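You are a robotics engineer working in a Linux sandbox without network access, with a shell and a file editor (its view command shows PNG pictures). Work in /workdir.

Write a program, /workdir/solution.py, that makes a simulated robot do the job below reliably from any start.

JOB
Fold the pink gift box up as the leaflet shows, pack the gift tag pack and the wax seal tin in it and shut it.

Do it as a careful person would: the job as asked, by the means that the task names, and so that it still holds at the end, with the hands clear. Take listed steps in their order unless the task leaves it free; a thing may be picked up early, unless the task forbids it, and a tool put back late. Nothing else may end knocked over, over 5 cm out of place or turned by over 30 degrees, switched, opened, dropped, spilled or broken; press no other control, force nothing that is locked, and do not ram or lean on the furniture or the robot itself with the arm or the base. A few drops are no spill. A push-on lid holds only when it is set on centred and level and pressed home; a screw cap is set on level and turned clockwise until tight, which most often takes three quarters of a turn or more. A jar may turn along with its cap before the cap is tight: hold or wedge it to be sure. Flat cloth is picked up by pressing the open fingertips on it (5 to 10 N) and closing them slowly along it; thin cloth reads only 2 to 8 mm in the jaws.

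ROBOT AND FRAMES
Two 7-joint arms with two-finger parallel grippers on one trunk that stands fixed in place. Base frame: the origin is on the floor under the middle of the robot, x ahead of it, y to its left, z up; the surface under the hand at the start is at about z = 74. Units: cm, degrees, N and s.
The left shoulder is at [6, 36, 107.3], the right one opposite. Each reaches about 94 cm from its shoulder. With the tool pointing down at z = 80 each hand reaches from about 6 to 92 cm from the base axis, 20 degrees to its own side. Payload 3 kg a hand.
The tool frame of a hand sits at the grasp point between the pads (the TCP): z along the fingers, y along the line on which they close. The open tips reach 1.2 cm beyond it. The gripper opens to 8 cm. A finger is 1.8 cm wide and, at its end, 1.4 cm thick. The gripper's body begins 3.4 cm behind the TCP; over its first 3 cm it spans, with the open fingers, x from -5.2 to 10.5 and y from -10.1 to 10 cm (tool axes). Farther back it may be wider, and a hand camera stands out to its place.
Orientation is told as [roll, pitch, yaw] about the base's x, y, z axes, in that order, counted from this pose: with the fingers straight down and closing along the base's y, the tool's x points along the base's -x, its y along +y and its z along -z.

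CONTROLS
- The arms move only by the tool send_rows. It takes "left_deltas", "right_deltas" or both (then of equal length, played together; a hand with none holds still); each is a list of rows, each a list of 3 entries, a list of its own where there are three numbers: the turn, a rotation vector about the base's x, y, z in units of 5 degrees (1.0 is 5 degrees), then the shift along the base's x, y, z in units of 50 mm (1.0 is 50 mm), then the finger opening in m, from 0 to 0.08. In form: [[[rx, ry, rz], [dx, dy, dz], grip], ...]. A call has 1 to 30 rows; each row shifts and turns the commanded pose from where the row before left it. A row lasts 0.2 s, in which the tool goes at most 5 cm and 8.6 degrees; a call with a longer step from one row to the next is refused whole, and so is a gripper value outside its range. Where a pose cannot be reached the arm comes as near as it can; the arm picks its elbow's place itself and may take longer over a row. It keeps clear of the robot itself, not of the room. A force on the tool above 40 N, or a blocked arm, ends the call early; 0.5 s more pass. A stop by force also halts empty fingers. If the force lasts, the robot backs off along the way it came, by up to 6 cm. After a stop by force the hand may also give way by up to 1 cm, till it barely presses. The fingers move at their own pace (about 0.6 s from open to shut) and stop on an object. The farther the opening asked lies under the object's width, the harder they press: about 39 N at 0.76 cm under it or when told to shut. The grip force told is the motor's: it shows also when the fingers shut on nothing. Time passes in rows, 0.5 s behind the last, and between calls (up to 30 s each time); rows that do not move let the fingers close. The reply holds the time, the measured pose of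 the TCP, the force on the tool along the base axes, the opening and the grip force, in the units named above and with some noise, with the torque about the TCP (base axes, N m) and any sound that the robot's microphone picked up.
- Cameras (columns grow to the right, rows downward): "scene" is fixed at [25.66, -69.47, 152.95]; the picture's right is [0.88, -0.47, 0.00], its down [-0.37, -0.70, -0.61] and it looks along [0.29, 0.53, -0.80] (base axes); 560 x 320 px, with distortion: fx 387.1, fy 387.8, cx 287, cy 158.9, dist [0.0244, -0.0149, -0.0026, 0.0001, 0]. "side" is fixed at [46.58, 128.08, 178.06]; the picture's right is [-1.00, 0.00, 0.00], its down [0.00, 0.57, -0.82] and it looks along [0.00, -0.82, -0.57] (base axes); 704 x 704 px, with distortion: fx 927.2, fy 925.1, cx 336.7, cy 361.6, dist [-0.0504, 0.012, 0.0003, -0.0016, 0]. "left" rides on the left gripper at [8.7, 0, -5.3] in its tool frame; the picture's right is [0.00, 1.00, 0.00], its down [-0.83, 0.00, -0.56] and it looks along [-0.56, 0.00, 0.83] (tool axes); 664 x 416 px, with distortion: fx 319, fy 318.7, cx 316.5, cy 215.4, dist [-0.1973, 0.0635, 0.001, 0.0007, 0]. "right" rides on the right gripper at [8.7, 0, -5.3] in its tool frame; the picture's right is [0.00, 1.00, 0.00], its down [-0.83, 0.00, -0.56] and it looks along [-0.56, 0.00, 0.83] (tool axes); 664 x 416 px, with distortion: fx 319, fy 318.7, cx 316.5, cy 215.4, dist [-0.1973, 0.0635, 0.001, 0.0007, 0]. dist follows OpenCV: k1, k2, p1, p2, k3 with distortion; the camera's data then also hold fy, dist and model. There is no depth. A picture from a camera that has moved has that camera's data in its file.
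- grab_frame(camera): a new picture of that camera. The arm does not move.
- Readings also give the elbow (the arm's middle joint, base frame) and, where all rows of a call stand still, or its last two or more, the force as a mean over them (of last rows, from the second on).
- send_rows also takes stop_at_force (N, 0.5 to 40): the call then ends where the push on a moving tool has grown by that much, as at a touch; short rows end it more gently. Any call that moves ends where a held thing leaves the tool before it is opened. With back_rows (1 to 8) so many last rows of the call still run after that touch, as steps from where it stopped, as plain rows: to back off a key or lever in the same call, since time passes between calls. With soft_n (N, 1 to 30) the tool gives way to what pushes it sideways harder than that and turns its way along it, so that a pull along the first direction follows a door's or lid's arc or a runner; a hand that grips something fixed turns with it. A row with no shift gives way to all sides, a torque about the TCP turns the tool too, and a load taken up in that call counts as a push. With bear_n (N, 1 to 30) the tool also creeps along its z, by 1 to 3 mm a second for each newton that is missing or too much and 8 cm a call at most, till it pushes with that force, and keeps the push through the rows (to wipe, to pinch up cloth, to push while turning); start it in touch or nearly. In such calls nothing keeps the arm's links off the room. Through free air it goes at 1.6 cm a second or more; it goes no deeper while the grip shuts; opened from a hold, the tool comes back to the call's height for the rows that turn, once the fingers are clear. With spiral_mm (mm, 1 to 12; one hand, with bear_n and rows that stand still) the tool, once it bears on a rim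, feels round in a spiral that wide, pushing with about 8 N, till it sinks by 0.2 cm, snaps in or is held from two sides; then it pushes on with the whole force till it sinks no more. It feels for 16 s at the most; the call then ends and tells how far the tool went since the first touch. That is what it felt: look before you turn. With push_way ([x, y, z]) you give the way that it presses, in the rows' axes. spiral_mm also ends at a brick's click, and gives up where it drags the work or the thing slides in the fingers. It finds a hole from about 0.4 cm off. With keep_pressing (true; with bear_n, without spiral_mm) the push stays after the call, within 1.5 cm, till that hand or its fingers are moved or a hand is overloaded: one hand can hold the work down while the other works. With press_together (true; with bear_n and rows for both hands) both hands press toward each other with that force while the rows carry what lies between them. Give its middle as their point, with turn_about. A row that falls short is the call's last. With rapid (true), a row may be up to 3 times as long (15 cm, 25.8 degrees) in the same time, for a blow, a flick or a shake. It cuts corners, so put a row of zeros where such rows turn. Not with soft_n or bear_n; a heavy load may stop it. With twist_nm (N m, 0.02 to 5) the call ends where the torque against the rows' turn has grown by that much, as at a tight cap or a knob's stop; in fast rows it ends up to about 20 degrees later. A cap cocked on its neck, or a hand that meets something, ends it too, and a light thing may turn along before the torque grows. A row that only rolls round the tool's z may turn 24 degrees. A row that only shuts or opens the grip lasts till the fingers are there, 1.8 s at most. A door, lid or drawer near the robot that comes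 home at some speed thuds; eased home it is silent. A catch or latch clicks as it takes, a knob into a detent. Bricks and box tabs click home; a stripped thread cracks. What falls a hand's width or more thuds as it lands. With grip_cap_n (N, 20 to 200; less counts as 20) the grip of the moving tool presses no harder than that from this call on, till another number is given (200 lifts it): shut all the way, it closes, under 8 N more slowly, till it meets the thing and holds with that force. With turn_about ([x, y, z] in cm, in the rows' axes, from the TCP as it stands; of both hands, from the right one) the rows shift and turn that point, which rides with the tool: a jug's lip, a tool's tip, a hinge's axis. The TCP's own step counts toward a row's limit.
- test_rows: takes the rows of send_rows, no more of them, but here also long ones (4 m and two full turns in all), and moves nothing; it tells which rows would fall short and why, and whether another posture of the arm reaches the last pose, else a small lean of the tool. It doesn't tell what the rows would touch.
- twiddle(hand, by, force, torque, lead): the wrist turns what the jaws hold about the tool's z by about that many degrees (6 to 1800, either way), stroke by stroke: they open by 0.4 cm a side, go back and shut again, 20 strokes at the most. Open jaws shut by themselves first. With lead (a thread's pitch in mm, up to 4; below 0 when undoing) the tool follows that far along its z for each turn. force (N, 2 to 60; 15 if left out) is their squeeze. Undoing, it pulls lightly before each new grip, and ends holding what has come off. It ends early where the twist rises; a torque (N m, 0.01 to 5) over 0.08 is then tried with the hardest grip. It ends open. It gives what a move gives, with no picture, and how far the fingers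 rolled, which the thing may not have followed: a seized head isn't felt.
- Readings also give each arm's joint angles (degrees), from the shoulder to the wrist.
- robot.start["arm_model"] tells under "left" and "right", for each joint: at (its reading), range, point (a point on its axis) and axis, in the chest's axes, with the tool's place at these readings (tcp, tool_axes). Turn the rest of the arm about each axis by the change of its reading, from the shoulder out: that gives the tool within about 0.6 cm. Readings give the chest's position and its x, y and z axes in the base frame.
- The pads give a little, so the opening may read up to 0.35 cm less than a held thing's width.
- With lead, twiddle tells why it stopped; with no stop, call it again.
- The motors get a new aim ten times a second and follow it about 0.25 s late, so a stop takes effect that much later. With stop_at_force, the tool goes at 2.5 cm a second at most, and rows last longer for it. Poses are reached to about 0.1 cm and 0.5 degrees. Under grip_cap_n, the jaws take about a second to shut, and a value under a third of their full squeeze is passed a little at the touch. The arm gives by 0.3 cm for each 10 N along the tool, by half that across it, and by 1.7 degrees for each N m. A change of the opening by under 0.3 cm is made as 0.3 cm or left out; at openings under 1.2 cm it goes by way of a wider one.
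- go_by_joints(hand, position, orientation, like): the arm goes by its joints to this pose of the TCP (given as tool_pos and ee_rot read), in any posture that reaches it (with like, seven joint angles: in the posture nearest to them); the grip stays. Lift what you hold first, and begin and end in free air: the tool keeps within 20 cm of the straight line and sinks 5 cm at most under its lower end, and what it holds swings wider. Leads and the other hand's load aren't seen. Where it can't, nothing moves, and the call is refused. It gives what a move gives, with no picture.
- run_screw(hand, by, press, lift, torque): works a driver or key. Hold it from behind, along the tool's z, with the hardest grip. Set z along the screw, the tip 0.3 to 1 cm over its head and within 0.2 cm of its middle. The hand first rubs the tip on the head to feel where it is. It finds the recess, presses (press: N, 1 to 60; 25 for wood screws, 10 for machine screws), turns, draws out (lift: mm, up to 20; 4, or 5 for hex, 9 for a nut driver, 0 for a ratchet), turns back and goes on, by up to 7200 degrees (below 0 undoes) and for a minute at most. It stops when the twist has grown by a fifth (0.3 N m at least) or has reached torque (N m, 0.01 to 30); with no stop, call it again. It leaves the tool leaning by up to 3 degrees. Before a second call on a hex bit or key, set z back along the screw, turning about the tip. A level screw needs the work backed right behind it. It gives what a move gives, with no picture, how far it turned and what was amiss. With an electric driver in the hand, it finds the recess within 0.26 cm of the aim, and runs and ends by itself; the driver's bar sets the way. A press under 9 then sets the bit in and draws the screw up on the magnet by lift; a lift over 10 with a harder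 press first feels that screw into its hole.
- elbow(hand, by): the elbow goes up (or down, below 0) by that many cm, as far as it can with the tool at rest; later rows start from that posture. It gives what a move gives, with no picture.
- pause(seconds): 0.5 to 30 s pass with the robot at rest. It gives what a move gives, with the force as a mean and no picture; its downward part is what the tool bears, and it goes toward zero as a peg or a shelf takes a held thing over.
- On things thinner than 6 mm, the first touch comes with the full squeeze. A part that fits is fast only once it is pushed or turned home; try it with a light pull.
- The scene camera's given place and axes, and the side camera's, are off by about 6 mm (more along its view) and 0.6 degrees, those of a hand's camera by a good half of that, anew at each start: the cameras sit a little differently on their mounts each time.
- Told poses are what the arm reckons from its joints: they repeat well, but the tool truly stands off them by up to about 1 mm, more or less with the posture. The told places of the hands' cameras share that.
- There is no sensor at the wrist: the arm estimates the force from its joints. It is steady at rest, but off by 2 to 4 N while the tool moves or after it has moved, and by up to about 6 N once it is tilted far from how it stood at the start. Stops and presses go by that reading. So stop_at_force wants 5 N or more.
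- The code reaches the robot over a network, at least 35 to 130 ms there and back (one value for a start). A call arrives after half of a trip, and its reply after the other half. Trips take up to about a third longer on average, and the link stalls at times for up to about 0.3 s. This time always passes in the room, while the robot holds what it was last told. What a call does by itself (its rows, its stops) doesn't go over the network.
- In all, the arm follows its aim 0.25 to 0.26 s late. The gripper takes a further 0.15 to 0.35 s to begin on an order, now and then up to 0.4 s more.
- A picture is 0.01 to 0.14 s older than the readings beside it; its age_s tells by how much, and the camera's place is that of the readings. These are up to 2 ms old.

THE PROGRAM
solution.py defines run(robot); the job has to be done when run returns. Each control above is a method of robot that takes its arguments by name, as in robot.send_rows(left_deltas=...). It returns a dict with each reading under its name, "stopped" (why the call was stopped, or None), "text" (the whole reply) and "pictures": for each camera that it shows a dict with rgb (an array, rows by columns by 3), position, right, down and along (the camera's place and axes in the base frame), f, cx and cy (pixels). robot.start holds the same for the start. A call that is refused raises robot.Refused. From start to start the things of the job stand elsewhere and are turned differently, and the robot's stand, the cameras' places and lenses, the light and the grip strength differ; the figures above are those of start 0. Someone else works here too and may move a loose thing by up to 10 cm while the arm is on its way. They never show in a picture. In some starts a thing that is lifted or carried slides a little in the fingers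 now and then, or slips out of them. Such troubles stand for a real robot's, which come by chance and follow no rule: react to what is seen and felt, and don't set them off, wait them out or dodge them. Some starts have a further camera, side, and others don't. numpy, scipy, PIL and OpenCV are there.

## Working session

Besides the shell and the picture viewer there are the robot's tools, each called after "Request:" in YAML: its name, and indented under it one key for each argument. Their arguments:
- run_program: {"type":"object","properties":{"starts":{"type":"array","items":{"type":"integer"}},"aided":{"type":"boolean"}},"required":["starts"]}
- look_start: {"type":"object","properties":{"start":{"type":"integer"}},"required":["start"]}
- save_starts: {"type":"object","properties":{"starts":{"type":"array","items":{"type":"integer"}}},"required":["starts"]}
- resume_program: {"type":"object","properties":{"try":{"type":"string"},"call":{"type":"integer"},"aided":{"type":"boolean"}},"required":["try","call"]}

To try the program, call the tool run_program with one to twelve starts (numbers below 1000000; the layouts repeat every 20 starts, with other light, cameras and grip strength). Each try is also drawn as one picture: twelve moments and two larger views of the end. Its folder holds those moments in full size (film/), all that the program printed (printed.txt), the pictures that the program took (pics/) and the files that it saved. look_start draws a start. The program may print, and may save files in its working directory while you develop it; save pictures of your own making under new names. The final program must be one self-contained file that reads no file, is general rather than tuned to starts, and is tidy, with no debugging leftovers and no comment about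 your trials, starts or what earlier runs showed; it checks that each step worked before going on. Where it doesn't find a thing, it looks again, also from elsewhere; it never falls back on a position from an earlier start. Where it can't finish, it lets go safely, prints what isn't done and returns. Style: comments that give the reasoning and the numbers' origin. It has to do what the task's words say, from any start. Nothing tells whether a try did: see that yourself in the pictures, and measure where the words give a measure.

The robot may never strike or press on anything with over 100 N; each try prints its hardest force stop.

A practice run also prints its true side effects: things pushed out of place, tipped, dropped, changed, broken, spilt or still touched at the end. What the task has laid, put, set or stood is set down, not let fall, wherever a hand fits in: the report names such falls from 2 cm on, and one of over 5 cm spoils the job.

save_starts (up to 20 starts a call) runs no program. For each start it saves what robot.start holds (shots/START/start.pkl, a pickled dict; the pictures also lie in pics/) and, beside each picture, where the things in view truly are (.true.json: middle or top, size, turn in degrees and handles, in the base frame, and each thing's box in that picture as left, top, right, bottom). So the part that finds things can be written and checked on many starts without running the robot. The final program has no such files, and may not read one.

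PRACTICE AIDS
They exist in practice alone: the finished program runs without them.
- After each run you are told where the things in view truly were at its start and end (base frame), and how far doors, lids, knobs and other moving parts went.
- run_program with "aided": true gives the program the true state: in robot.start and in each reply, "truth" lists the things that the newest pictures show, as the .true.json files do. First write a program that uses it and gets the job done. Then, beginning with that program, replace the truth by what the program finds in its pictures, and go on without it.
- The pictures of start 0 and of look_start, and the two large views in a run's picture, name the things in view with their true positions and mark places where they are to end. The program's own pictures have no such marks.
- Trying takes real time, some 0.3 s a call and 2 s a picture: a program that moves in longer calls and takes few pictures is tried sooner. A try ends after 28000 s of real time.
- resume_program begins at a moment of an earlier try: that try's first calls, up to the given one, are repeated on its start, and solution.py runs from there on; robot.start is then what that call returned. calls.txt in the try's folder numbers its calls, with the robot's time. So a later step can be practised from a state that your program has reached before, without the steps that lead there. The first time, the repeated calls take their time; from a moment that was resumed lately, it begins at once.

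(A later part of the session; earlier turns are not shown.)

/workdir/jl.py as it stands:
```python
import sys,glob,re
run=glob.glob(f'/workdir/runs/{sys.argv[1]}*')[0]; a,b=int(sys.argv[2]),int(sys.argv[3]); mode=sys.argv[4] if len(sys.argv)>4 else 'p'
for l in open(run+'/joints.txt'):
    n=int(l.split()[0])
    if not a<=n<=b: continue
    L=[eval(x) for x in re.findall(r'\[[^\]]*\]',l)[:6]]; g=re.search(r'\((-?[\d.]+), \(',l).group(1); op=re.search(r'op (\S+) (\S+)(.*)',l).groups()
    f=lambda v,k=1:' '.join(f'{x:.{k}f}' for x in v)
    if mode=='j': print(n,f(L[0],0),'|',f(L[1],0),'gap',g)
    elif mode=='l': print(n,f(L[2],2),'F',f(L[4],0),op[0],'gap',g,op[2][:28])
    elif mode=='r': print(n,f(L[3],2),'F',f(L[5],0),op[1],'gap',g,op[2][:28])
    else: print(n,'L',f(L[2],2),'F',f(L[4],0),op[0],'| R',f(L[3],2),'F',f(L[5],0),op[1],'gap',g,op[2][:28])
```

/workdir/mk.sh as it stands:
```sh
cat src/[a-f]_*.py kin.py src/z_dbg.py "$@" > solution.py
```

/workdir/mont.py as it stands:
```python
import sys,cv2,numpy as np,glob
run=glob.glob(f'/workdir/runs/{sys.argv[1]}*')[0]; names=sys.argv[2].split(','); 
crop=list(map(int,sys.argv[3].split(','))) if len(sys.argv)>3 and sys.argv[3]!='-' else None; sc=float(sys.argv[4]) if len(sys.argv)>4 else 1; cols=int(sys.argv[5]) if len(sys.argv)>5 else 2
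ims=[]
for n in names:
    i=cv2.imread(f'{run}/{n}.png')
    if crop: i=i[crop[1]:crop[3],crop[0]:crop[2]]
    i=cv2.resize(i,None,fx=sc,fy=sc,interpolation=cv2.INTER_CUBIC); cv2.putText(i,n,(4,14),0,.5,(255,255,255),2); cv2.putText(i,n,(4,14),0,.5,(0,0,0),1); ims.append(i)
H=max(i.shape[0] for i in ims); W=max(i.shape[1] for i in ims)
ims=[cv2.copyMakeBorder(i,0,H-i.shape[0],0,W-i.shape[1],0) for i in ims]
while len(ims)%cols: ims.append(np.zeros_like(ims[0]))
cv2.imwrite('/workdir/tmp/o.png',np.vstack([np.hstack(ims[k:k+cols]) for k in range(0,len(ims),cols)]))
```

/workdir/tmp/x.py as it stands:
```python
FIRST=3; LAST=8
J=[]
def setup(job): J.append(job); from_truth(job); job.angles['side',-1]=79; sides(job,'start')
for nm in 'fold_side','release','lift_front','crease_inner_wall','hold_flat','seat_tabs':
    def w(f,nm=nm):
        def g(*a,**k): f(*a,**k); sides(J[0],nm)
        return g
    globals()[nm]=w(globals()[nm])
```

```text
truly, at the start (base frame, cm): pink gift box middle [48.4, -22.3, 74.1], turned -178.0 degrees; gift tag pack middle [39.9, 14.1, 74.8], turned 163.0 degrees; pink gift box inside top [48.4, -22.5, 74.3], turned -178.0 degrees; wax seal tin middle [51.6, 13.7, 74.8], turned -76.0 degrees; pink gift box back wall middle [48.7, -32.1, 74.1], turned to -0.0 degrees (shut 90.0, open 0.0); pink gift box right back ear middle [38.4, -32.3, 74.1], turned to 0.0 degrees (shut 90.0, open 0.0); pink gift box right side middle [38.1, -22.6, 74.1], turned to 0.0 degrees (shut 90.0, open 0.0); pink gift box lid middle [48.9, -41.4, 74.1], turned to 0.0 degrees (shut 90.0, open 0.0); pink gift box right lid wing middle [39.6, -42.0, 74.1], turned to 0.0 degrees (shut 90.0, open 0.0); pink gift box left back ear middle [58.9, -31.8, 74.1], turned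 to 0.0 degrees (shut 90.0, open 0.0); pink gift box left side middle [58.7, -22.0, 74.1], turned to 0.0 degrees (shut 90.0, open 0.0); pink gift box front wall middle [48.1, -12.5, 74.1], turned to -0.0 degrees (shut 90.0, open 0.0); iron type holder middle [64.0, 4.0, 75.0], turned -90.0 degrees; pink gift box right front ear middle [37.8, -12.5, 74.1], turned to -0.0 degrees (shut 90.0, open 0.0); pink gift box wall top middle [48.1, -10.0, 74.1], turned to -0.0 degrees (shut 90.0, open 0.0); pink gift box left lid wing middle [58.2, -41.5, 74.1], turned to 0.0 degrees (shut 90.0, open 0.0)
truly, at the end (base frame, cm): pink gift box middle [43.3, 18.2, 74.1], turned -179.0 degrees; gift tag pack middle [43.5, 14.9, 75.1], turned -89.0 degrees; pink gift box inside top [43.3, 18.0, 74.3], turned -179.0 degrees; wax seal tin middle [43.2, 21.4, 75.1], turned -119.0 degrees; pink gift box right lid wing middle [35.6, 17.6, 76.8], turned to 92.1 degrees (shut 90.0, open 0.0); pink gift box lid middle [43.3, 17.5, 78.4], turned to 93.0 degrees (shut 90.0, open 0.0); pink gift box right side middle [35.1, 18.1, 76.3], turned to 89.1 degrees (shut 90.0, open 0.0); pink gift box wall top middle [43.2, 25.6, 78.5], turned to 77.8 degrees (shut 90.0, open 0.0); pink gift box right back ear middle [37.7, 10.8, 76.3], turned to 89.3 degrees (shut 90.0, open 0.0); pink gift box right front ear middle [37.7, 25.5, 76.3], turned to 89.5 degrees (shut 90.0, open 0.0); pink gift box lid flap middle [43.2, 24.7, 76.7], turned to 86.5 degrees (shut 90.0, open 0.0); pink gift box inner wall middle [43.2, 25.2, 76.5], turned to 101.0 degrees (shut 90.0, open 0.0); pink gift box back wall middle [43.4, 10.4, 76.3], turned to 87.1 degrees (shut 90.0, open 0.0); pink gift box front wall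 middle [43.2, 25.9, 76.3], turned to 89.5 degrees (shut 90.0, open 0.0); pink gift box left lid wing middle [50.9, 17.9, 76.8], turned to 91.2 degrees (shut 90.0, open 0.0); pink gift box left front ear middle [48.6, 25.6, 76.3], turned to 89.6 degrees (shut 90.0, open 0.0)
truly, parts that move: pink gift box back wall turns from 90 (shut) to 0 (open) degrees: -0 at the start, -0.7 to 90.6 on the way, 87.1 at the end; pink gift box right back ear turns from 90 (shut) to 0 (open) degrees: 0 at the start, -57.1 to 157.5 on the way, 89.3 at the end; pink gift box right side turns from 90 (shut) to 0 (open) degrees: 0 at the start, -0.1 to 154.1 on the way, 89.1 at the end; pink gift box lid turns from 90 (shut) to 0 (open) degrees: 0 at the start, -0.3 to 93 on the way, 93 at the end; pink gift box right lid wing turns from 90 (shut) to 0 (open) degrees: 0 at the start, 0 to 162.2 on the way, 92.1 at the end; pink gift box left back ear turns from 90 (shut) to 0 (open) degrees: 0 at the start, -41.3 to 154.7 on the way, 88 at the end; pink gift box left side turns from 90 (shut) to 0 (open) degrees: 0 at the start, 0 to 149.9 on the way, 89.7 at the end; pink gift box front wall turns from 90 (shut) to 0 (open) degrees: -0 at the start, -0.1 to 90.8 on the way, 89.5 at the end
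folding the front ears in: stopped in row 1 (left hand): the arm was blocked (arm near the robot's body)
packing the gift tag pack: stopped in row 6 (left hand): the held thing left the tool
The box is folded, packed and shut.

start 221: the program ran to its end; ended at 682 s after 367 calls; force stops 0; side effects: none; picture: runs/096_start221/film.png
truly, at the start (base frame, cm): pink gift box middle [45.2, -22.3, 74.1], turned 146.0 degrees; gift tag pack middle [35.2, 12.3, 74.8], turned 152.0 degrees; pink gift box inside top [45.1, -22.4, 74.3], turned 146.0 degrees; wax seal tin middle [52.4, 8.7, 74.8], turned -114.0 degrees; iron type holder middle [64.0, 4.0, 75.0], turned -90.0 degrees; pink gift box left side middle [53.8, -28.0, 74.1], turned to 0.0 degrees (shut 90.0, open 0.0); pink gift box left back ear middle [48.3, -36.1, 74.1], turned to 0.0 degrees (shut 90.0, open 0.0); roller handle middle [64.0, -46.1, 76.5], turned -90.0 degrees; pink gift box inner wall middle [53.5, -10.0, 74.1], turned to 0.0 degrees (shut 90.0, open 0.0); pink gift box left front ear middle [59.4, -19.7, 74.1], turned to -0.0 degrees (shut 90.0, open 0.0); pink gift box left lid wing middle [42.1, -43.6, 74.1], turned to 0.0 degrees (shut 90.0, open 0.0); pink gift box wall top middle [52.1, -12.1, 74.1], turned to -0.0 degrees (shut 90.0, open 0.0); pink gift box right front ear middle [42.3, -8.2, 74.1], turned to -0.0 degrees (shut 90.0, open 0.0); pink gift box back wall middle [39.7, -30.4, 74.1], turned to -0.0 degrees (shut 90.0, open 0.0); pink gift box front wall middle [50.7, -14.1, 74.1], turned to -0.0 degrees (shut 90.0, open 0.0); pink gift box lid middle [34.5, -38.1, 74.1], turned to 0.0 degrees (shut 90.0, open 0.0)
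truly, at the end (base frame, cm): pink gift box middle [43.4, 18.4, 74.1], turned -179.0 degrees; gift tag pack middle [43.6, 15.2, 75.1], turned -89.0 degrees; pink gift box inside top [43.4, 18.2, 74.3], turned -179.0 degrees; wax seal tin middle [43.4, 21.6, 75.1], turned -158.0 degrees; pink gift box lid middle [43.4, 17.7, 78.4], turned to 93.0 degrees (shut 90.0, open 0.0); pink gift box right lid wing middle [35.7, 17.8, 76.8], turned to 91.6 degrees (shut 90.0, open 0.0); pink gift box right side middle [35.2, 18.2, 76.3], turned to 89.1 degrees (shut 90.0, open 0.0); pink gift box wall top middle [43.2, 25.7, 78.5], turned to 78.6 degrees (shut 90.0, open 0.0); pink gift box right back ear middle [37.8, 10.9, 76.3], turned to 89.3 degrees (shut 90.0, open 0.0); pink gift box lid flap middle [43.3, 24.9, 76.7], turned to 86.5 degrees (shut 90.0, open 0.0); pink gift box inner wall middle [43.3, 25.4, 76.5], turned to 100.3 degrees (shut 90.0, open 0.0); pink gift box front wall middle [43.2, 26.1, 76.3], turned to 89.4 degrees (shut 90.0, open 0.0); pink gift box back wall middle [43.5, 10.6, 76.3], turned to 87.1 degrees (shut 90.0, open 0.0); pink gift box left lid wing middle [51.0, 18.1, 76.8], turned to 93.1 degrees (shut 90.0, open 0.0); pink gift box left front ear middle [48.7, 25.8, 76.3], turned to 89.6 degrees (shut 90.0, open 0.0); pink gift box left back ear middle [49.2, 11.1, 76.3], turned to 89.3 degrees (shut 90.0, open 0.0)
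truly, parts that move: pink gift box left side turns from 90 (shut) to 0 (open) degrees: 0 at the start, 0 to 149.6 on the way, 89.7 at the end; pink gift box left back ear turns from 90 (shut) to 0 (open) degrees: 0 at the start, -40.2 to 158 on the way, 89.3 at the end; pink gift box inner wall turns from 90 (shut) to 0 (open) degrees: 0 at the start, 0 to 129.8 on the way, 100.3 at the end; pink gift box left front ear turns from 90 (shut) to 0 (open) degrees: -0 at the start, -40.3 to 157.4 on the way, 89.6 at the end; pink gift box left lid wing turns from 90 (shut) to 0 (open) degrees: 0 at the start, 0 to 163.4 on the way, 93.1 at the end; pink gift box wall top turns from 90 (shut) to 0 (open) degrees: -0 at the start, -0 to 80.5 on the way, 78.6 at the end; pink gift box right front ear turns from 90 (shut) to 0 (open) degrees: -0 at the start, -51.5 to 154 on the way, 89.5 at the end; pink gift box back wall turns from 90 (shut) to 0 (open) degrees: -0 at the start, -0.7 to 90.6 on the way, 87.1 at the end
setting the gift tag pack aside: the jaws do not hold the gift tag pack across
The box is folded, packed and shut.

start 224: the program ran to its end; ended at 720 s after 388 calls; force stops 3, the hardest at 40 N; side effects: none; picture: runs/096_start224/film.png
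truly, at the start (base frame, cm): pink gift box middle [47.8, -7.8, 74.1], turned -180.0 degrees; gift tag pack middle [37.2, 15.0, 74.8], turned -24.0 degrees; pink gift box inside top [47.8, -8.0, 74.3], turned -180.0 degrees; wax seal tin middle [51.5, 15.2, 74.8], turned -75.0 degrees; pink gift box left lid wing middle [57.2, -27.1, 74.1], turned to 0.0 degrees (shut 90.0, open 0.0); roller handle middle [69.0, -41.1, 76.5], turned -90.0 degrees; pink gift box left back ear middle [58.1, -17.5, 74.1], turned to 0.0 degrees (shut 90.0, open 0.0); pink gift box inner wall middle [47.7, 7.0, 74.1], turned to 0.0 degrees (shut 90.0, open 0.0); pink gift box lid middle [47.9, -26.9, 74.1], turned to 0.0 degrees (shut 90.0, open 0.0); pink gift box lid flap middle [48.0, -35.8, 74.1], turned to 0.0 degrees (shut 90.0, open 0.0); pink gift box wall top middle [47.7, 4.5, 74.1], turned to -0.0 degrees (shut 90.0, open 0.0); pink gift box back wall middle [47.8, -17.6, 74.1], turned to -0.0 degrees (shut 90.0, open 0.0); pink gift box front wall middle [47.7, 2.0, 74.1], turned to -0.0 degrees (shut 90.0, open 0.0); pink gift box right front ear middle [37.4, 2.2, 74.1], turned to -0.0 degrees (shut 90.0, open 0.0); pink gift box left front ear middle [58.0, 2.3, 74.1], turned to -0.0 degrees (shut 90.0, open 0.0); pink gift box left side middle [58.1, -7.7, 74.1], turned to 0.0 degrees (shut 90.0, open 0.0)
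truly, at the end (base frame, cm): pink gift box middle [47.2, 17.4, 74.1], turned -179.0 degrees; gift tag pack middle [47.4, 14.2, 75.1], turned 91.0 degrees; pink gift box inside top [47.2, 17.2, 74.3], turned -179.0 degrees; wax seal tin middle [47.1, 20.4, 75.1], turned -118.0 degrees; pink gift box right lid wing middle [39.5, 16.7, 76.7], turned to 91.9 degrees (shut 90.0, open 0.0); pink gift box lid middle [47.2, 16.7, 78.3], turned to 93.9 degrees (shut 90.0, open 0.0); pink gift box right side middle [39.0, 17.2, 76.3], turned to 90.6 degrees (shut 90.0, open 0.0); pink gift box wall top middle [47.0, 24.7, 78.5], turned to 77.4 degrees (shut 90.0, open 0.0); pink gift box right back ear middle [41.6, 9.9, 76.3], turned to 89.4 degrees (shut 90.0, open 0.0); pink gift box right front ear middle [41.6, 24.6, 76.3], turned to 89.6 degrees (shut 90.0, open 0.0); pink gift box lid flap middle [47.0, 23.9, 76.5], turned to 85.7 degrees (shut 90.0, open 0.0); pink gift box inner wall middle [47.0, 24.3, 76.5], turned to 101.4 degrees (shut 90.0, open 0.0); pink gift box back wall middle [47.3, 9.6, 76.3], turned to 87.1 degrees (shut 90.0, open 0.0); pink gift box front wall middle [47.0, 25.0, 76.3], turned to 89.5 degrees (shut 90.0, open 0.0); pink gift box left lid wing middle [54.8, 17.1, 76.7], turned to 91.8 degrees (shut 90.0, open 0.0); pink gift box left front ear middle [52.4, 24.8, 76.3], turned to 89.6 degrees (shut 90.0, open 0.0)
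truly, parts that move: pink gift box left lid wing turns from 90 (shut) to 0 (open) degrees: 0 at the start, 0 to 161.7 on the way, 91.8 at the end; pink gift box left back ear turns from 90 (shut) to 0 (open) degrees: 0 at the start, -39.1 to 157.2 on the way, 88.5 at the end; pink gift box inner wall turns from 90 (shut) to 0 (open) degrees: 0 at the start, 0 to 131.4 on the way, 101.4 at the end; pink gift box lid turns from 90 (shut) to 0 (open) degrees: 0 at the start, -0.3 to 93.9 on the way, 93.9 at the end; pink gift box lid flap turns from 90 (shut) to 0 (open) degrees: 0 at the start, -0.1 to 127.3 on the way, 85.7 at the end; pink gift box wall top turns from 90 (shut) to 0 (open) degrees: -0 at the start, -0 to 80.6 on the way, 77.4 at the end; pink gift box back wall turns from 90 (shut) to 0 (open) degrees: -0 at the start, -0.7 to 90.6 on the way, 87.1 at the end; pink gift box front wall turns from 90 (shut) to 0 (open) degrees: -0 at the start, -0 to 90.9 on the way, 89.5 at the end
locking the inner wall: stopped in row 3 (left hand): the force on the tool passed its limit at 40 N (the readings are from after the stop)
locking the inner wall: stopped in row 3 (left hand): the force on the tool passed its limit at 40 N (the readings are from after the stop)
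The box is folded, packed and shut.

start 233: the program ran to its end; ended at 667 s after 354 calls; force stops 0; side effects: none; picture: runs/096_start233/film.png
truly, at the start (base frame, cm): pink gift box middle [47.7, -18.1, 74.1], turned -174.0 degrees; gift tag pack middle [31.4, 3.7, 74.8], turned -142.0 degrees; pink gift box inside top [47.7, -18.3, 74.3], turned -174.0 degrees; wax seal tin middle [48.9, 5.0, 74.8], turned -87.0 degrees; iron type holder middle [64.0, -1.0, 75.0], turned -90.0 degrees; pink gift box inner wall middle [46.2, -3.4, 74.1], turned to 0.0 degrees (shut 90.0, open 0.0); pink gift box left front ear middle [56.9, -7.0, 74.1], turned to -0.0 degrees (shut 90.0, open 0.0); pink gift box back wall middle [48.8, -27.9, 74.1], turned to -0.0 degrees (shut 90.0, open 0.0); pink gift box wall top middle [46.4, -5.9, 74.1], turned to -0.0 degrees (shut 90.0, open 0.0); pink gift box lid middle [49.7, -37.1, 74.1], turned to 0.0 degrees (shut 90.0, open 0.0); pink gift box right back ear middle [38.5, -28.9, 74.1], turned to 0.0 degrees (shut 90.0, open 0.0); pink gift box right lid wing middle [40.5, -38.4, 74.1], turned to 0.0 degrees (shut 90.0, open 0.0); pink gift box front wall middle [46.7, -8.3, 74.1], turned to -0.0 degrees (shut 90.0, open 0.0); pink gift box left back ear middle [59.0, -26.7, 74.1], turned to 0.0 degrees (shut 90.0, open 0.0); pink gift box left lid wing middle [59.1, -36.4, 74.1], turned to 0.0 degrees (shut 90.0, open 0.0); pink gift box right side middle [37.5, -19.2, 74.1], turned to 0.0 degrees (shut 90.0, open 0.0)
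truly, at the end (base frame, cm): pink gift box middle [43.4, 17.7, 74.1], turned -178.0 degrees; gift tag pack middle [43.7, 14.5, 75.1], turned -89.0 degrees; pink gift box inside top [43.4, 17.5, 74.3], turned -178.0 degrees; wax seal tin middle [43.4, 20.7, 75.1], turned -130.0 degrees; pink gift box lid middle [43.4, 17.0, 78.4], turned to 93.6 degrees (shut 90.0, open 0.0); pink gift box right lid wing middle [35.8, 17.0, 76.7], turned to 91.9 degrees (shut 90.0, open 0.0); pink gift box right side middle [35.2, 17.4, 76.3], turned to 89.2 degrees (shut 90.0, open 0.0); pink gift box wall top middle [43.2, 25.0, 78.5], turned to 77.8 degrees (shut 90.0, open 0.0); pink gift box right back ear middle [37.9, 10.2, 76.3], turned to 89.3 degrees (shut 90.0, open 0.0); pink gift box right front ear middle [37.7, 24.9, 76.3], turned to 89.5 degrees (shut 90.0, open 0.0); pink gift box lid flap middle [43.2, 24.2, 76.6], turned to 86.0 degrees (shut 90.0, open 0.0); pink gift box inner wall middle [43.2, 24.7, 76.5], turned to 101.0 degrees (shut 90.0, open 0.0); pink gift box back wall middle [43.6, 9.9, 76.3], turned to 87.1 degrees (shut 90.0, open 0.0); pink gift box front wall middle [43.1, 25.4, 76.3], turned to 89.5 degrees (shut 90.0, open 0.0); pink gift box left lid wing middle [51.0, 17.5, 76.7], turned to 92.7 degrees (shut 90.0, open 0.0); pink gift box left front ear middle [48.6, 25.2, 76.3], turned to 89.6 degrees (shut 90.0, open 0.0)
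truly, parts that move: pink gift box inner wall turns from 90 (shut) to 0 (open) degrees: 0 at the start, 0 to 128.2 on the way, 101 at the end; pink gift box left front ear turns from 90 (shut) to 0 (open) degrees: -0 at the start, -51.1 to 155.8 on the way, 89.6 at the end; pink gift box back wall turns from 90 (shut) to 0 (open) degrees: -0 at the start, -0.7 to 90.6 on the way, 87.1 at the end; pink gift box wall top turns from 90 (shut) to 0 (open) degrees: -0 at the start, -0 to 80.8 on the way, 77.8 at the end; pink gift box lid turns from 90 (shut) to 0 (open) degrees: 0 at the start, -0.2 to 93.6 on the way, 93.6 at the end; pink gift box right back ear turns from 90 (shut) to 0 (open) degrees: 0 at the start, -52.4 to 158.4 on the way, 89.3 at the end; pink gift box right lid wing turns from 90 (shut) to 0 (open) degrees: 0 at the start, 0 to 161.9 on the way, 91.9 at the end; pink gift box front wall turns from 90 (shut) to 0 (open) degrees: -0 at the start, -0.1 to 90.9 on the way, 89.5 at the end
The box is folded, packed and shut.

start 238: the program ran to its end; ended at 652 s after 356 calls; force stops 0; side effects: none; picture: runs/096_start238/film.png
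truly, at the start (base frame, cm): pink gift box middle [46.0, -18.4, 74.1], turned 159.0 degrees; gift tag pack middle [40.7, 9.8, 74.8], turned 73.0 degrees; pink gift box inside top [45.9, -18.5, 74.3], turned 159.0 degrees; wax seal tin middle [52.1, 4.5, 74.8], turned -61.0 degrees; iron type holder middle [69.0, -1.0, 75.0], turned -90.0 degrees; pink gift box left side middle [55.6, -22.0, 74.1], turned to 0.0 degrees (shut 90.0, open 0.0); pink gift box left back ear middle [52.2, -31.1, 74.1], turned to 0.0 degrees (shut 90.0, open 0.0); pink gift box back wall middle [42.5, -27.6, 74.1], turned to -0.0 degrees (shut 90.0, open 0.0); pink gift box left front ear middle [59.1, -12.6, 74.1], turned to -0.0 degrees (shut 90.0, open 0.0); pink gift box left lid wing middle [47.9, -39.8, 74.1], turned to 0.0 degrees (shut 90.0, open 0.0); pink gift box inner wall middle [51.1, -4.5, 74.1], turned to 0.0 degrees (shut 90.0, open 0.0); pink gift box front wall middle [49.4, -9.1, 74.1], turned to -0.0 degrees (shut 90.0, open 0.0); pink gift box lid middle [39.2, -36.3, 74.1], turned to 0.0 degrees (shut 90.0, open 0.0); pink gift box wall top middle [50.3, -6.8, 74.1], turned to -0.0 degrees (shut 90.0, open 0.0); pink gift box right side middle [36.3, -14.7, 74.1], turned to 0.0 degrees (shut 90.0, open 0.0); pink gift box right back ear middle [32.9, -23.9, 74.1], turned to 0.0 degrees (shut 90.0, open 0.0)
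truly, at the end (base frame, cm): pink gift box middle [47.3, 17.2, 74.1], turned -179.0 degrees; gift tag pack middle [47.2, 14.0, 75.1], turned 90.0 degrees; pink gift box inside top [47.3, 17.1, 74.3], turned -179.0 degrees; wax seal tin middle [47.4, 20.3, 75.1], turned -105.0 degrees; pink gift box lid middle [47.4, 16.5, 78.4], turned to 93.5 degrees (shut 90.0, open 0.0); pink gift box right lid wing middle [39.7, 16.7, 76.7], turned to 92.5 degrees (shut 90.0, open 0.0); pink gift box right side middle [39.2, 17.2, 76.3], turned to 89.2 degrees (shut 90.0, open 0.0); pink gift box wall top middle [47.3, 24.6, 78.5], turned to 78.2 degrees (shut 90.0, open 0.0); pink gift box right front ear middle [41.8, 24.5, 76.3], turned to 89.5 degrees (shut 90.0, open 0.0); pink gift box right back ear middle [41.7, 9.8, 76.3], turned to 89.6 degrees (shut 90.0, open 0.0); pink gift box lid flap middle [47.3, 23.8, 76.6], turned to 86.0 degrees (shut 90.0, open 0.0); pink gift box inner wall middle [47.3, 24.2, 76.5], turned to 100.7 degrees (shut 90.0, open 0.0); pink gift box front wall middle [47.3, 24.9, 76.3], turned to 89.5 degrees (shut 90.0, open 0.0); pink gift box back wall middle [47.4, 9.5, 76.3], turned to 87.1 degrees (shut 90.0, open 0.0); pink gift box left lid wing middle [55.0, 16.9, 76.7], turned to 92.3 degrees (shut 90.0, open 0.0); pink gift box left front ear middle [52.7, 24.6, 76.3], turned to 89.5 degrees (shut 90.0, open 0.0)
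truly, parts that move: pink gift box left side turns from 90 (shut) to 0 (open) degrees: 0 at the start, 0 to 149.1 on the way, 89.4 at the end; pink gift box left back ear turns from 90 (shut) to 0 (open) degrees: 0 at the start, -38.4 to 157.3 on the way, 88.4 at the end; pink gift box back wall turns from 90 (shut) to 0 (open) degrees: -0 at the start, -0.7 to 90.6 on the way, 87.1 at the end; pink gift box left front ear turns from 90 (shut) to 0 (open) degrees: -0 at the start, -38.4 to 155.5 on the way, 89.5 at the end; pink gift box left lid wing turns from 90 (shut) to 0 (open) degrees: 0 at the start, 0 to 162.4 on the way, 92.3 at the end; pink gift box inner wall turns from 90 (shut) to 0 (open) degrees: 0 at the start, 0 to 130.4 on the way, 100.7 at the end; pink gift box front wall turns from 90 (shut) to 0 (open) degrees: -0 at the start, -0 to 90.8 on the way, 89.5 at the end; pink gift box lid turns from 90 (shut) to 0 (open) degrees: 0 at the start, -0.3 to 93.5 on the way, 93.5 at the end
The box is folded, packed and shut.
```

```bash
cd /workdir; for s in 229 232 224; do echo $s $(grep grab runs/096_start$s/calls.txt | awk '{printf "%s ",$1}'); done; ls runs/096_start232/pics | grep png | tr '\n' ' '; sed -n 143,185p runs/096_start229/calls.txt | awk '{printf "%s:%s:%s ",$1,$2,substr($4,1,1)}'
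```

```text
229 5 6 9 11 13 17 26 29 38 41 42 59 60 73 74 92 120 136 146 165 184 201 218 235 255
232 5 6 9 11 13 17 26 29 38 41 49 52 61 65 66 84 85 96 97 114 141 158 168 179 192 203 216 229 241
224 5 6 9 11 13 17 26 30 39 42 43 61 62 74 75 92 118 135 145 161 179 212 230 238 262 272 286 324 326 341 344 353 356 365 384 386
000_left.png 000_right.png 000_scene.png 000_side.png 006_left.png 007_right.png 011_left.png 014_left.png 016_left.png 022_left.png 033_left.png 037_left.png 048_left.png 052_left.png 061_left.png 065_left.png 076_left.png 081_left.png 082_right.png 106_left.png 107_right.png 120_left.png 121_right.png 142_left.png 172_left.png 192_left.png 203_left.png 215_left.png 229_left.png 241_left.png 255_left.png 269_left.png 282_left.png 143:268.4:s 144:269.4:s 145:272.4:s 146:272.4:g 147:277.3:s 148:278.0:s 149:279.8:s 150:281.4:s 151:286.0:s 152:287.5:s 153:288.5:s 154:290.0:s 155:291.5:s 156:293.1:s 157:294.5:s 158:295.7:s 159:296.7:s 160:297.6:s 161:298.6:s 162:299.4:s 163:300.6:s 164:303.6:s 165:303.6:g 166:308.5:s 167:309.3:s 168:311.1:s 169:312.7:s 170:314.4:s 171:316.7:s 172:319.1:s 173:320.1:s 174:321.1:s 175:322.5:s 176:323.5:s 177:324.8:s 178:326.0:s 179:327.0:s 180:328.0:s 181:328.9:s 182:330.1:s 183:333.2:s 184:333.3:g 185:338.0:s 
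```

```bash
cd /workdir; python mont.py 096_start232 pics/172_left,pics/192_left,pics/203_left,pics/215_left - 0.9 2
```

```text
(no output)
```

View /workdir/tmp/o.png

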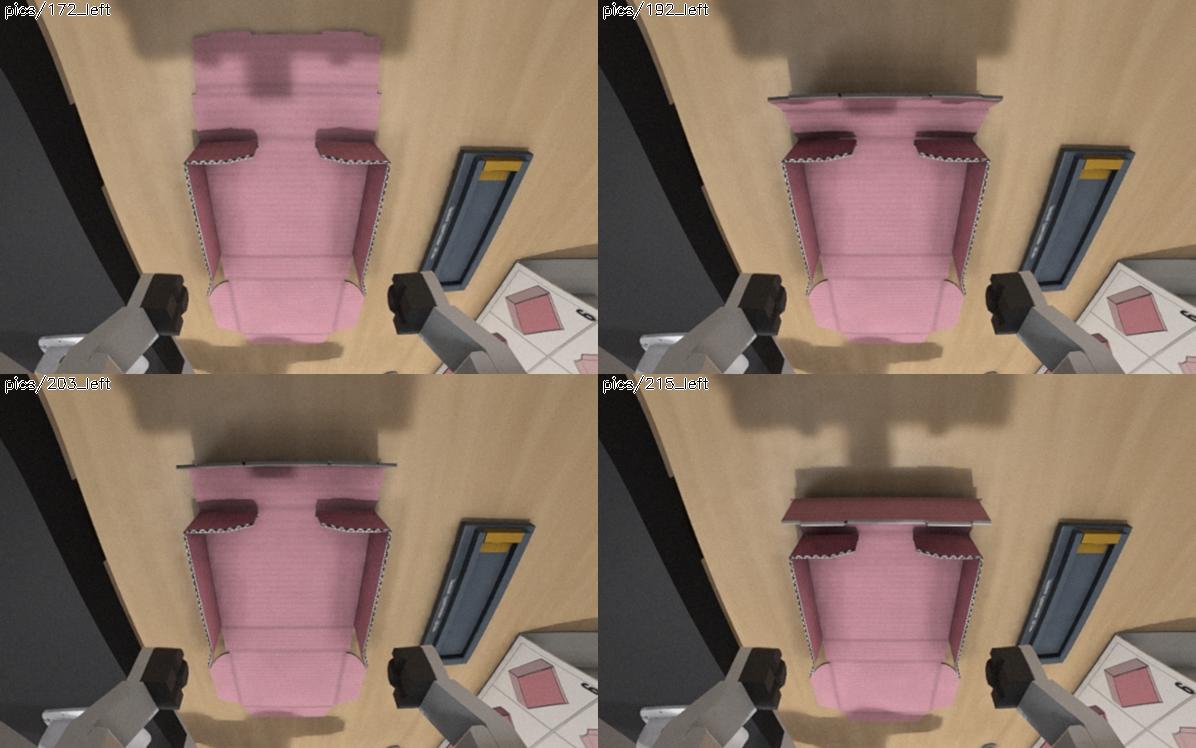

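```bash
cd /workdir; cp solution.py old/final_v2.py; echo 'LAST=7' > tmp/x.py; sh mk.sh tmp/x.py
```

```text
(no output)
```

Request:
run_program:
  starts: [232,229]
  aided: true

```text
start 232: the program ran to its end; ended at 319 s after 184 calls; force stops 0; side effects: none; picture: runs/097_start232/film.png
truly, at the start (base frame, cm): pink gift box middle [42.8, -27.9, 74.1], turned 164.0 degrees; gift tag pack middle [33.7, 8.2, 74.8], turned 85.0 degrees; pink gift box inside top [42.8, -28.1, 74.3], turned 164.0 degrees; wax seal tin middle [46.7, 4.0, 74.8], turned -109.0 degrees; iron type holder middle [64.0, -1.0, 75.0], turned -90.0 degrees; pink gift box back wall middle [40.2, -37.4, 74.1], turned to -0.0 degrees (shut 90.0, open 0.0); pink gift box left back ear middle [50.1, -40.1, 74.1], turned to 0.0 degrees (shut 90.0, open 0.0); pink gift box lid middle [37.7, -46.4, 74.1], turned to 0.0 degrees (shut 90.0, open 0.0); pink gift box left lid wing middle [46.6, -49.1, 74.1], turned to 0.0 degrees (shut 90.0, open 0.0); pink gift box left side middle [52.8, -30.7, 74.1], turned to 0.0 degrees (shut 90.0, open 0.0); pink gift box right back ear middle [30.3, -34.6, 74.1], turned to 0.0 degrees (shut 90.0, open 0.0); pink gift box inner wall middle [46.8, -13.7, 74.1], turned to 0.0 degrees (shut 90.0, open 0.0); pink gift box right lid wing middle [28.6, -44.1, 74.1], turned to 0.0 degrees (shut 90.0, open 0.0); pink gift box lid flap middle [35.3, -54.9, 74.1], turned to 0.0 degrees (shut 90.0, open 0.0); pink gift box wall top middle [46.2, -16.1, 74.1], turned to -0.0 degrees (shut 90.0, open 0.0); pink gift box right side middle [32.9, -25.1, 74.1], turned to 0.0 degrees (shut 90.0, open 0.0)
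truly, at the end (base frame, cm): pink gift box middle [42.4, 3.0, 74.1], turned 180.0 degrees; gift tag pack middle [42.0, 41.0, 74.8], turned 89.0 degrees; pink gift box inside top [42.4, 2.8, 74.3], turned 180.0 degrees; wax seal tin middle [54.1, 38.9, 74.8], turned -109.0 degrees; pink gift box wall top middle [42.4, 10.3, 78.5], turned to 79.3 degrees (shut 90.0, open 0.0); pink gift box inner wall middle [42.4, 10.0, 76.5], turned to 99.6 degrees (shut 90.0, open 0.0); pink gift box front wall middle [42.4, 10.7, 76.3], turned to 89.4 degrees (shut 90.0, open 0.0); pink gift box left front ear middle [47.9, 10.3, 76.4], turned to 89.5 degrees (shut 90.0, open 0.0); pink gift box right front ear middle [36.9, 10.3, 76.4], turned to 89.5 degrees (shut 90.0, open 0.0); pink gift box lid flap middle [42.3, -25.0, 74.2], turned to -0.0 degrees (shut 90.0, open 0.0); pink gift box left side middle [50.6, 3.0, 76.3], turned to 88.6 degrees (shut 90.0, open 0.0); pink gift box right side middle [34.2, 3.0, 76.3], turned to 88.6 degrees (shut 90.0, open 0.0); pink gift box lid middle [42.4, -16.1, 74.2], turned to -0.2 degrees (shut 90.0, open 0.0); pink gift box right lid wing middle [33.0, -16.4, 74.2], turned to 0.0 degrees (shut 90.0, open 0.0); pink gift box left lid wing middle [51.7, -16.4, 74.2], turned to 0.0 degrees (shut 90.0, open 0.0); pink gift box left back ear middle [51.4, -6.7, 76.3], turned to -18.8 degrees (shut 90.0, open 0.0)
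truly, parts that move: pink gift box back wall turns from 90 (shut) to 0 (open) degrees: -0 at the start, -0.7 to 0.6 on the way, 0.4 at the end; pink gift box left back ear turns from 90 (shut) to 0 (open) degrees: 0 at the start, -47 to 0.2 on the way, -18.8 at the end; pink gift box lid turns from 90 (shut) to 0 (open) degrees: 0 at the start, -0.3 to 0.1 on the way, -0.2 at the end; pink gift box left lid wing turns from 90 (shut) to 0 (open) degrees: 0 at the start, 0 to 0 on the way, 0 at the end; pink gift box left side turns from 90 (shut) to 0 (open) degrees: 0 at the start, 0 to 151.4 on the way, 88.6 at the end; pink gift box right back ear turns from 90 (shut) to 0 (open) degrees: 0 at the start, -56.5 to 0.1 on the way, -23.9 at the end; pink gift box inner wall turns from 90 (shut) to 0 (open) degrees: 0 at the start, 0 to 130.6 on the way, 99.6 at the end; pink gift box right lid wing turns from 90 (shut) to 0 (open) degrees: 0 at the start, 0 to 0 on the way, 0 at the end
== 0 clear_table
[15|24]C 43.0 -27.9 -15.5 q1.00 err 0.18 0.04 0.3 
   mounts [-0.04  0.09 -0.48 -0.37  0.03 -0.09] [ 0.26  0.23  0.58  0.19 -0.18 -0.2 ]
   15 pack 33.8 8.0 176 s0.87 err 0.1 -0.2
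   15 tin 46.7 4.0 0 s0.90 err -0.0 -0.0
   18 pack 33.8 8.2 176 s0.81 err 0.1 -0.0
   27 pack 42.2 41.0 0 s0.82 err 0.2 0.0
   30 tin 46.8 4.1 0 s0.91 err 0.1 0.1
   39 tin 54.0 38.9 0 s0.91 err -0.1 0.0
[44|70]S 43.0 -28.0 -15.4 q1.00 err 0.20 0.00 0.3 
== 1 fold_first_side
[64|110]S 43.0 -28.0 -15.6 q0.99 err 0.16 -0.04 0.1 s-=87/89 fe-=-27/-27 be-=-26/-27
== 2 place_blank
[77|135]S 42.4 3.1 0.3 q0.94 err 0.01 0.07 0.3 
== 3 fold_second_side
[95|174] 42.3 3.0 -0.5 q0.98 err 0.04 0.04 -0.1 s+=87/88 s-=87/88 fe+=-21/-20 be+=-17/0
== 4 fold_front_ears
[123|221] 42.5 3.0 -0.7 q0.98 err 0.02 0.08 -0.3 fe+=90/88 fe-=90/88
== 5 fold_front_wall
[139|251] 42.5 2.9 -0.8 q0.97 err 0.03 0.03 0.3 FW=46/47 WT=5/6 IW=3/1
== 6 fold_inner_wall
[150|273] 42.6 2.8 -0.5 q0.95 err 0.15 0.00 0.2 FW=16/18 WT=15/6 IW=52/56
== 7 lock_inner_wall
   179 heard: click, click
[184|319] 42.4 2.9 -0.1 q0.99 err 0.04 -0.06 0.2 FW=91/89 WT=79/79 IW=100/100
DONE 0.07963501938456542 0.07740475577253914

start 229: the program ran to its end; ended at 478 s after 272 calls; force stops 7, the hardest at 44 N; side effects: none; picture: runs/097_start229/film.png
truly, at the start (base frame, cm): pink gift box middle [47.7, -13.7, 74.1], turned -176.0 degrees; gift tag pack middle [35.3, 15.5, 74.8], turned 158.0 degrees; pink gift box inside top [47.7, -13.9, 74.3], turned -176.0 degrees; wax seal tin middle [52.0, 14.3, 74.8], turned -109.0 degrees; pink gift box left lid wing middle [58.3, -32.4, 74.1], turned to 0.0 degrees (shut 90.0, open 0.0); pink gift box left back ear middle [58.6, -22.8, 74.1], turned to 0.0 degrees (shut 90.0, open 0.0); pink gift box lid middle [49.0, -32.8, 74.1], turned to 0.0 degrees (shut 90.0, open 0.0); pink gift box back wall middle [48.3, -23.5, 74.1], turned to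 -0.0 degrees (shut 90.0, open 0.0); gift box leaflet middle [81.7, -21.7, 87.3], turned -91.0 degrees; pink gift box lid flap middle [49.6, -41.6, 74.1], turned to 0.0 degrees (shut 90.0, open 0.0); pink gift box left side middle [58.0, -13.0, 74.1], turned to 0.0 degrees (shut 90.0, open 0.0); roller handle middle [64.0, -46.1, 76.5], turned -90.0 degrees; pink gift box right lid wing middle [39.7, -33.7, 74.1], turned to 0.0 degrees (shut 90.0, open 0.0); pink gift box right back ear middle [38.1, -24.2, 74.1], turned to 0.0 degrees (shut 90.0, open 0.0); iron type holder middle [64.0, 4.0, 75.0], turned -90.0 degrees; pink gift box right side middle [37.4, -14.4, 74.1], turned to 0.0 degrees (shut 90.0, open 0.0)
truly, at the end (base frame, cm): pink gift box middle [42.1, 4.1, 74.1], turned -179.0 degrees; pink gift box inside top [42.1, 3.9, 74.3], turned -179.0 degrees; wax seal tin middle [54.2, 38.7, 74.8], turned -109.0 degrees; pink gift box inner wall middle [42.0, 13.2, 79.6], turned to 71.7 degrees (shut 90.0, open 0.0); pink gift box wall top middle [41.9, 14.6, 77.8], turned to 12.8 degrees (shut 90.0, open 0.0); pink gift box front wall middle [42.0, 13.1, 75.8], turned to 51.2 degrees (shut 90.0, open 0.0); pink gift box left front ear middle [47.5, 11.5, 76.4], turned to 88.2 degrees (shut 90.0, open 0.0); pink gift box right front ear middle [36.5, 11.4, 76.3], turned to 88.7 degrees (shut 90.0, open 0.0); pink gift box lid flap middle [42.4, -23.9, 74.1], turned to -0.0 degrees (shut 90.0, open 0.0); pink gift box right side middle [33.9, 4.0, 76.3], turned to 89.1 degrees (shut 90.0, open 0.0); pink gift box left side middle [50.3, 4.2, 76.3], turned to 87.2 degrees (shut 90.0, open 0.0); pink gift box lid middle [42.3, -15.1, 74.2], turned to -0.0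 degrees (shut 90.0, open 0.0); pink gift box right lid wing middle [33.0, -15.4, 74.2], turned to 0.1 degrees (shut 90.0, open 0.0); pink gift box left lid wing middle [51.6, -15.2, 74.2], turned to 0.0 degrees (shut 90.0, open 0.0); pink gift box right back ear middle [33.0, -5.6, 76.3], turned to -24.8 degrees (shut 90.0, open 0.0); pink gift box left back ear middle [51.2, -5.5, 76.2], turned to -17.7 degrees (shut 90.0, open 0.0)
truly, parts that move: pink gift box left lid wing turns from 90 (shut) to 0 (open) degrees: 0 at the start, 0 to 0 on the way, 0 at the end; pink gift box left back ear turns from 90 (shut) to 0 (open) degrees: 0 at the start, -41 to 0.1 on the way, -17.7 at the end; pink gift box lid turns from 90 (shut) to 0 (open) degrees: 0 at the start, -0.2 to 0.1 on the way, -0 at the end; pink gift box back wall turns from 90 (shut) to 0 (open) degrees: -0 at the start, -0.7 to 0.6 on the way, 0 at the end; pink gift box lid flap turns from 90 (shut) to 0 (open) degrees: 0 at the start, 0 to 0 on the way, -0 at the end; pink gift box left side turns from 90 (shut) to 0 (open) degrees: 0 at the start, 0 to 149.8 on the way, 87.2 at the end; pink gift box right lid wing turns from 90 (shut) to 0 (open) degrees: 0 at the start, 0 to 0.1 on the way, 0.1 at the end; pink gift box right back ear turns from 90 (shut) to 0 (open) degrees: 0 at the start, -53 to 0.1 on the way, -24.8 at the end
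   14 tin 51.8 14.3 0 s0.85 err -0.2 0.0
   18 pack 35.1 15.8 68 s0.83 err -0.2 0.3
setting the gift tag pack aside: the jaws do not hold the gift tag pack across
   29 pack 33.9 23.9 68 s0.82 err -0.3 0.2
   32 pack 34.2 24.1 68 s0.83 err 0.0 0.4
   41 pack 42.2 40.9 0 s0.82 err -0.3 0.1
   44 tin 51.8 14.5 0 s0.91 err -0.2 0.2
   53 tin 54.0 38.9 0 s0.91 err -0.2 0.2
[58|88]S 47.5 -13.5 4.1 q1.00 err -0.17 0.19 0.1 
== 1 fold_first_side
[77|128]S 47.7 -13.6 4.8 q0.95 err -0.19 0.22 0.3 s-=88/89 fe-=5/-0 be-=-24/-25
== 2 place_blank
[89|154]S 41.9 2.9 0.1 q0.93 err -0.21 0.12 0.1 
== 3 fold_second_side
[105|191] 41.8 2.9 -0.7 q0.89 err -0.14 0.32 0.4 s+=86/87 s-=84/85 fe+=-18/-18 be+=-14/0
== 4 fold_front_ears
folding the front ears in: stopped in row 1 (left hand): the arm was blocked (arm near the robot's body)
[129|228] 41.7 2.9 -0.5 q0.94 err -0.14 0.25 0.1 fe+=101/88 fe-=-25/-25
[144|256] 41.5 2.9 -0.4 q0.93 err -0.19 0.30 0.2 fe+=90/88 fe-=91/89
== 5 fold_front_wall
[160|289] 41.5 2.8 -0.6 q0.99 err -0.16 0.15 0.0 FW=46/47 WT=6/7 IW=4/1
== 6 fold_inner_wall
[170|311] 41.5 2.8 -0.6 q0.97 err -0.16 0.18 0.0 FW=15/17 WT=11/7 IW=56/56
== 7 lock_inner_wall
locking the inner wall: stopped in row 3 (left hand): the force on the tool passed its limit at 40 N (the readings are from after the stop)
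[186|340] 41.5 3.5 0.2 q0.97 err -0.14 0.26 0.2 FW=51/51 WT=8/13 IW=78/72
locking the inner wall: stopped in row 3 (left hand): the force on the tool passed its limit at 40 N (the readings are from after the stop)
[203|366] 41.5 3.8 0.5 q0.96 err -0.10 0.32 -0.0 FW=52/51 WT=12/15 IW=78/72
locking the inner wall: stopped in row 2 (left hand): the force on the tool passed its limit at 43 N (the readings are from after the stop)
[218|391] 41.6 3.9 0.5 q0.98 err -0.11 0.37 -0.1 FW=52/51 WT=46/16 IW=41/72
locking the inner wall: stopped in row 2 (left hand): the force on the tool passed its limit at 44 N (the readings are from after the stop)
[234|418] 41.7 3.8 0.5 q0.96 err -0.07 0.22 -0.1 FW=51/51 WT=44/15 IW=42/72
locking the inner wall: stopped in row 3 (left hand): the force on the tool passed its limit at 40 N (the readings are from after the stop)
[253|446] 41.9 4.3 0.8 q0.98 err -0.10 0.38 0.2 FW=50/51 WT=42/13 IW=42/72
locking the inner wall: stopped in row 1 (left hand): the force on the tool passed its limit at 43 N (the readings are from after the stop)
[272|478] 41.9 4.4 0.8 q0.97 err -0.16 0.25 0.3 FW=51/51 WT=40/13 IW=43/72
GAVE UP locking the inner wall
```

```bash
cd /workdir; python jl.py 097_start229 171 184 p | cut -c1-200; python jl.py 097_start232 151 180 p | cut -c1-200
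```

```text
171 L 43.07 23.09 84.31 F 0 0 -0 4.2 | R 37.79 -3.38 83.18 F -0 1 -0 3.57 gap 11.5  
172 L 43.07 23.09 84.31 F 1 1 -0 4.2 | R 37.80 -2.31 81.67 F 1 2 1 3.57 gap 10.7  
173 L 43.07 23.09 84.31 F -0 2 -0 4.2 | R 37.76 -2.24 75.58 F -1 1 7 3.59 gap 12.0  
174 L 43.05 23.09 84.32 F -0 2 -0 4.2 | R 37.76 -2.22 75.54 F -2 -4 29 3.59 gap 12.1  
175 L 42.89 9.94 79.69 F 0 3 2 4.18 | R 37.77 -2.20 75.54 F -2 -3 26 3.59 gap 2.0  
176 L 42.82 9.61 79.15 F -0 2 2 3.89 | R 37.77 -2.19 75.54 F -2 -3 26 3.59 gap 1.6  
177 L 42.91 9.48 78.43 F -0 2 2 3.6 | R 37.77 -2.19 75.54 F -2 -3 26 3.59 gap 1.3  
178 L 42.92 9.40 77.63 F -0 0 4 3.13 | R 37.78 -2.17 75.52 F -2 -2 26 3.59 gap 0.8  
179 L 42.94 9.54 77.27 F -2 1 6 2.24 | R 37.78 -2.15 75.52 F -2 -2 26 3.59 gap 0.6  
180 L 42.91 9.78 77.26 F -1 -3 0 1.79 | R 37.79 -2.10 75.52 F -2 0 28 3.59 gap 0.5  
181 L 42.86 9.83 76.98 F 1 1 -0 1.6 | R 37.79 -2.08 75.59 F -1 1 3 3.55 gap 0.2  stopped in row 3 (left hand
182 L 42.94 9.75 77.03 F 1 -0 1 4.13 | R 37.79 -2.08 75.59 F -0 1 2 3.55 gap 0.1  
183 L 42.83 9.81 87.31 F 0 2 0 4.18 | R 37.76 -2.09 75.59 F -2 -0 2 3.57 gap 2.0  
184 L 42.86 9.83 87.30 F -0 0 -0 4.18 | R 37.78 -2.13 87.22 F -1 0 -1 3.57 gap -0.0  
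151 L 43.93 23.26 84.23 F -2 -0 -1 4.19 | R 38.93 -3.26 83.17 F 1 -2 0 3.56 gap 11.4  
152 L 43.93 23.25 84.23 F -1 0 -1 4.19 | R 38.83 -2.19 81.67 F 2 -2 -0 3.56 gap 10.6  
153 L 43.93 23.27 84.23 F -1 -0 -1 4.19 | R 38.88 -2.21 75.63 F 0 -2 4 3.56 gap 12.0  
154 L 43.90 23.26 84.25 F -1 -0 -1 4.19 | R 38.88 -2.19 75.58 F -1 -8 29 3.56 gap 12.0  
155 L 43.75 10.12 79.58 F -1 3 2 4.15 | R 38.89 -2.16 75.58 F -1 -5 26 3.56 gap 1.9  
156 L 43.74 9.76 79.04 F -1 2 2 3.88 | R 38.89 -2.16 75.58 F -1 -7 26 3.56 gap 1.4  
157 L 43.78 9.61 78.34 F -1 2 4 3.88 | R 38.89 -2.15 75.57 F -1 -6 26 3.56 gap 1.1  
158 L 43.76 9.49 77.50 F -1 -2 3 3.13 | R 38.89 -2.14 75.57 F -0 -6 26 3.56 gap 0.5  
159 L 43.75 9.70 77.14 F -1 -5 3 2.26 | R 38.90 -2.10 75.57 F -0 -5 25 3.56 gap 0.3  
160 L 43.72 9.93 77.08 F 0 -4 -0 1.74 | R 38.93 -2.06 75.57 F -1 -3 28 3.56 gap 0.4  
161 L 43.33 9.99 76.53 F -1 -0 -2 1.58 | R 38.92 -2.04 75.57 F -1 -4 28 3.56 gap -0.1  stopped in row 3 (left hand
162 L 43.33 10.03 76.52 F 2 -3 0 1.55 | R 38.92 -2.03 75.57 F -0 -4 28 3.56 gap -0.1  
163 L 43.26 10.11 76.45 F 2 -3 2 1.52 | R 38.92 -2.02 75.57 F -1 -3 28 3.56 gap -0.1  
164 L 43.16 10.32 76.37 F 1 2 -1 0.9 | R 38.92 -2.01 75.57 F -1 -4 28 3.56 gap 0.0  
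165 L 43.16 10.33 76.37 F 1 2 -1 0.9 | R 38.92 -2.01 75.57 F -1 -3 28 3.56 gap 0.0  
166 L 43.10 10.22 76.40 F -0 -1 -1 1.64 | R 38.92 -2.01 75.57 F -1 -3 28 3.56 gap -0.0  
167 L 43.09 10.49 76.31 F 0 -5 -2 1.67 | R 38.92 -2.01 75.57 F -1 -3 27 3.56 gap 0.2  
168 L 43.12 10.44 76.36 F -1 -2 -2 1.64 | R 38.90 -2.01 75.60 F -1 -3 27 3.56 gap 0.2  
169 L 43.09 10.35 76.35 F -0 -4 -0 1.02 | R 38.90 -1.97 75.60 F -1 -1 27 3.56 gap -0.0  
170 L 43.09 10.37 76.34 F -1 -4 -0 1.02 | R 38.90 -1.96 75.60 F -1 -1 27 3.56 gap 0.1  
171 L 43.09 10.38 76.34 F -1 -4 -0 0.99 | R 38.89 -1.95 75.59 F -1 -1 27 3.56 gap 0.1  
172 L 43.10 10.47 76.31 F -2 -6 -4 0.99 | R 38.89 -1.94 75.59 F -1 -0 27 3.56 gap 0.0  
173 L 43.25 10.43 76.06 F -3 -3 8 0.99 | R 38.90 -1.94 75.59 F -0 0 26 3.56 gap 0.0  
174 L 43.28 10.43 76.01 F -5 -2 16 0.99 | R 38.90 -1.94 75.59 F -0 -0 27 3.56 gap 0.1  
175 L 43.29 10.43 75.94 F -6 1 19 0.99 | R 38.90 -1.94 75.59 F 0 -0 27 3.56 gap 0.1  
176 L 43.34 10.42 75.90 F -6 1 22 1.02 | R 38.90 -1.94 75.59 F 0 0 27 3.56 gap 0.1  
177 L 43.35 10.42 75.87 F -7 1 22 1.02 | R 38.90 -1.94 75.59 F 0 -0 27 3.56 gap -0.0  
178 L 43.33 10.40 75.78 F -7 1 25 1.05 | R 38.90 -1.94 75.60 F 0 0 27 3.56 gap 0.0  
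179 L 43.33 10.40 75.76 F -8 1 26 1.05 | R 38.90 -1.94 75.60 F 0 0 26 3.56 gap 0.0  
180 L 43.34 10.40 75.75 F -8 1 26 1.05 | R 38.91 -1.94 75.60 F 0 -0 26 3.56 gap 0.0  
```

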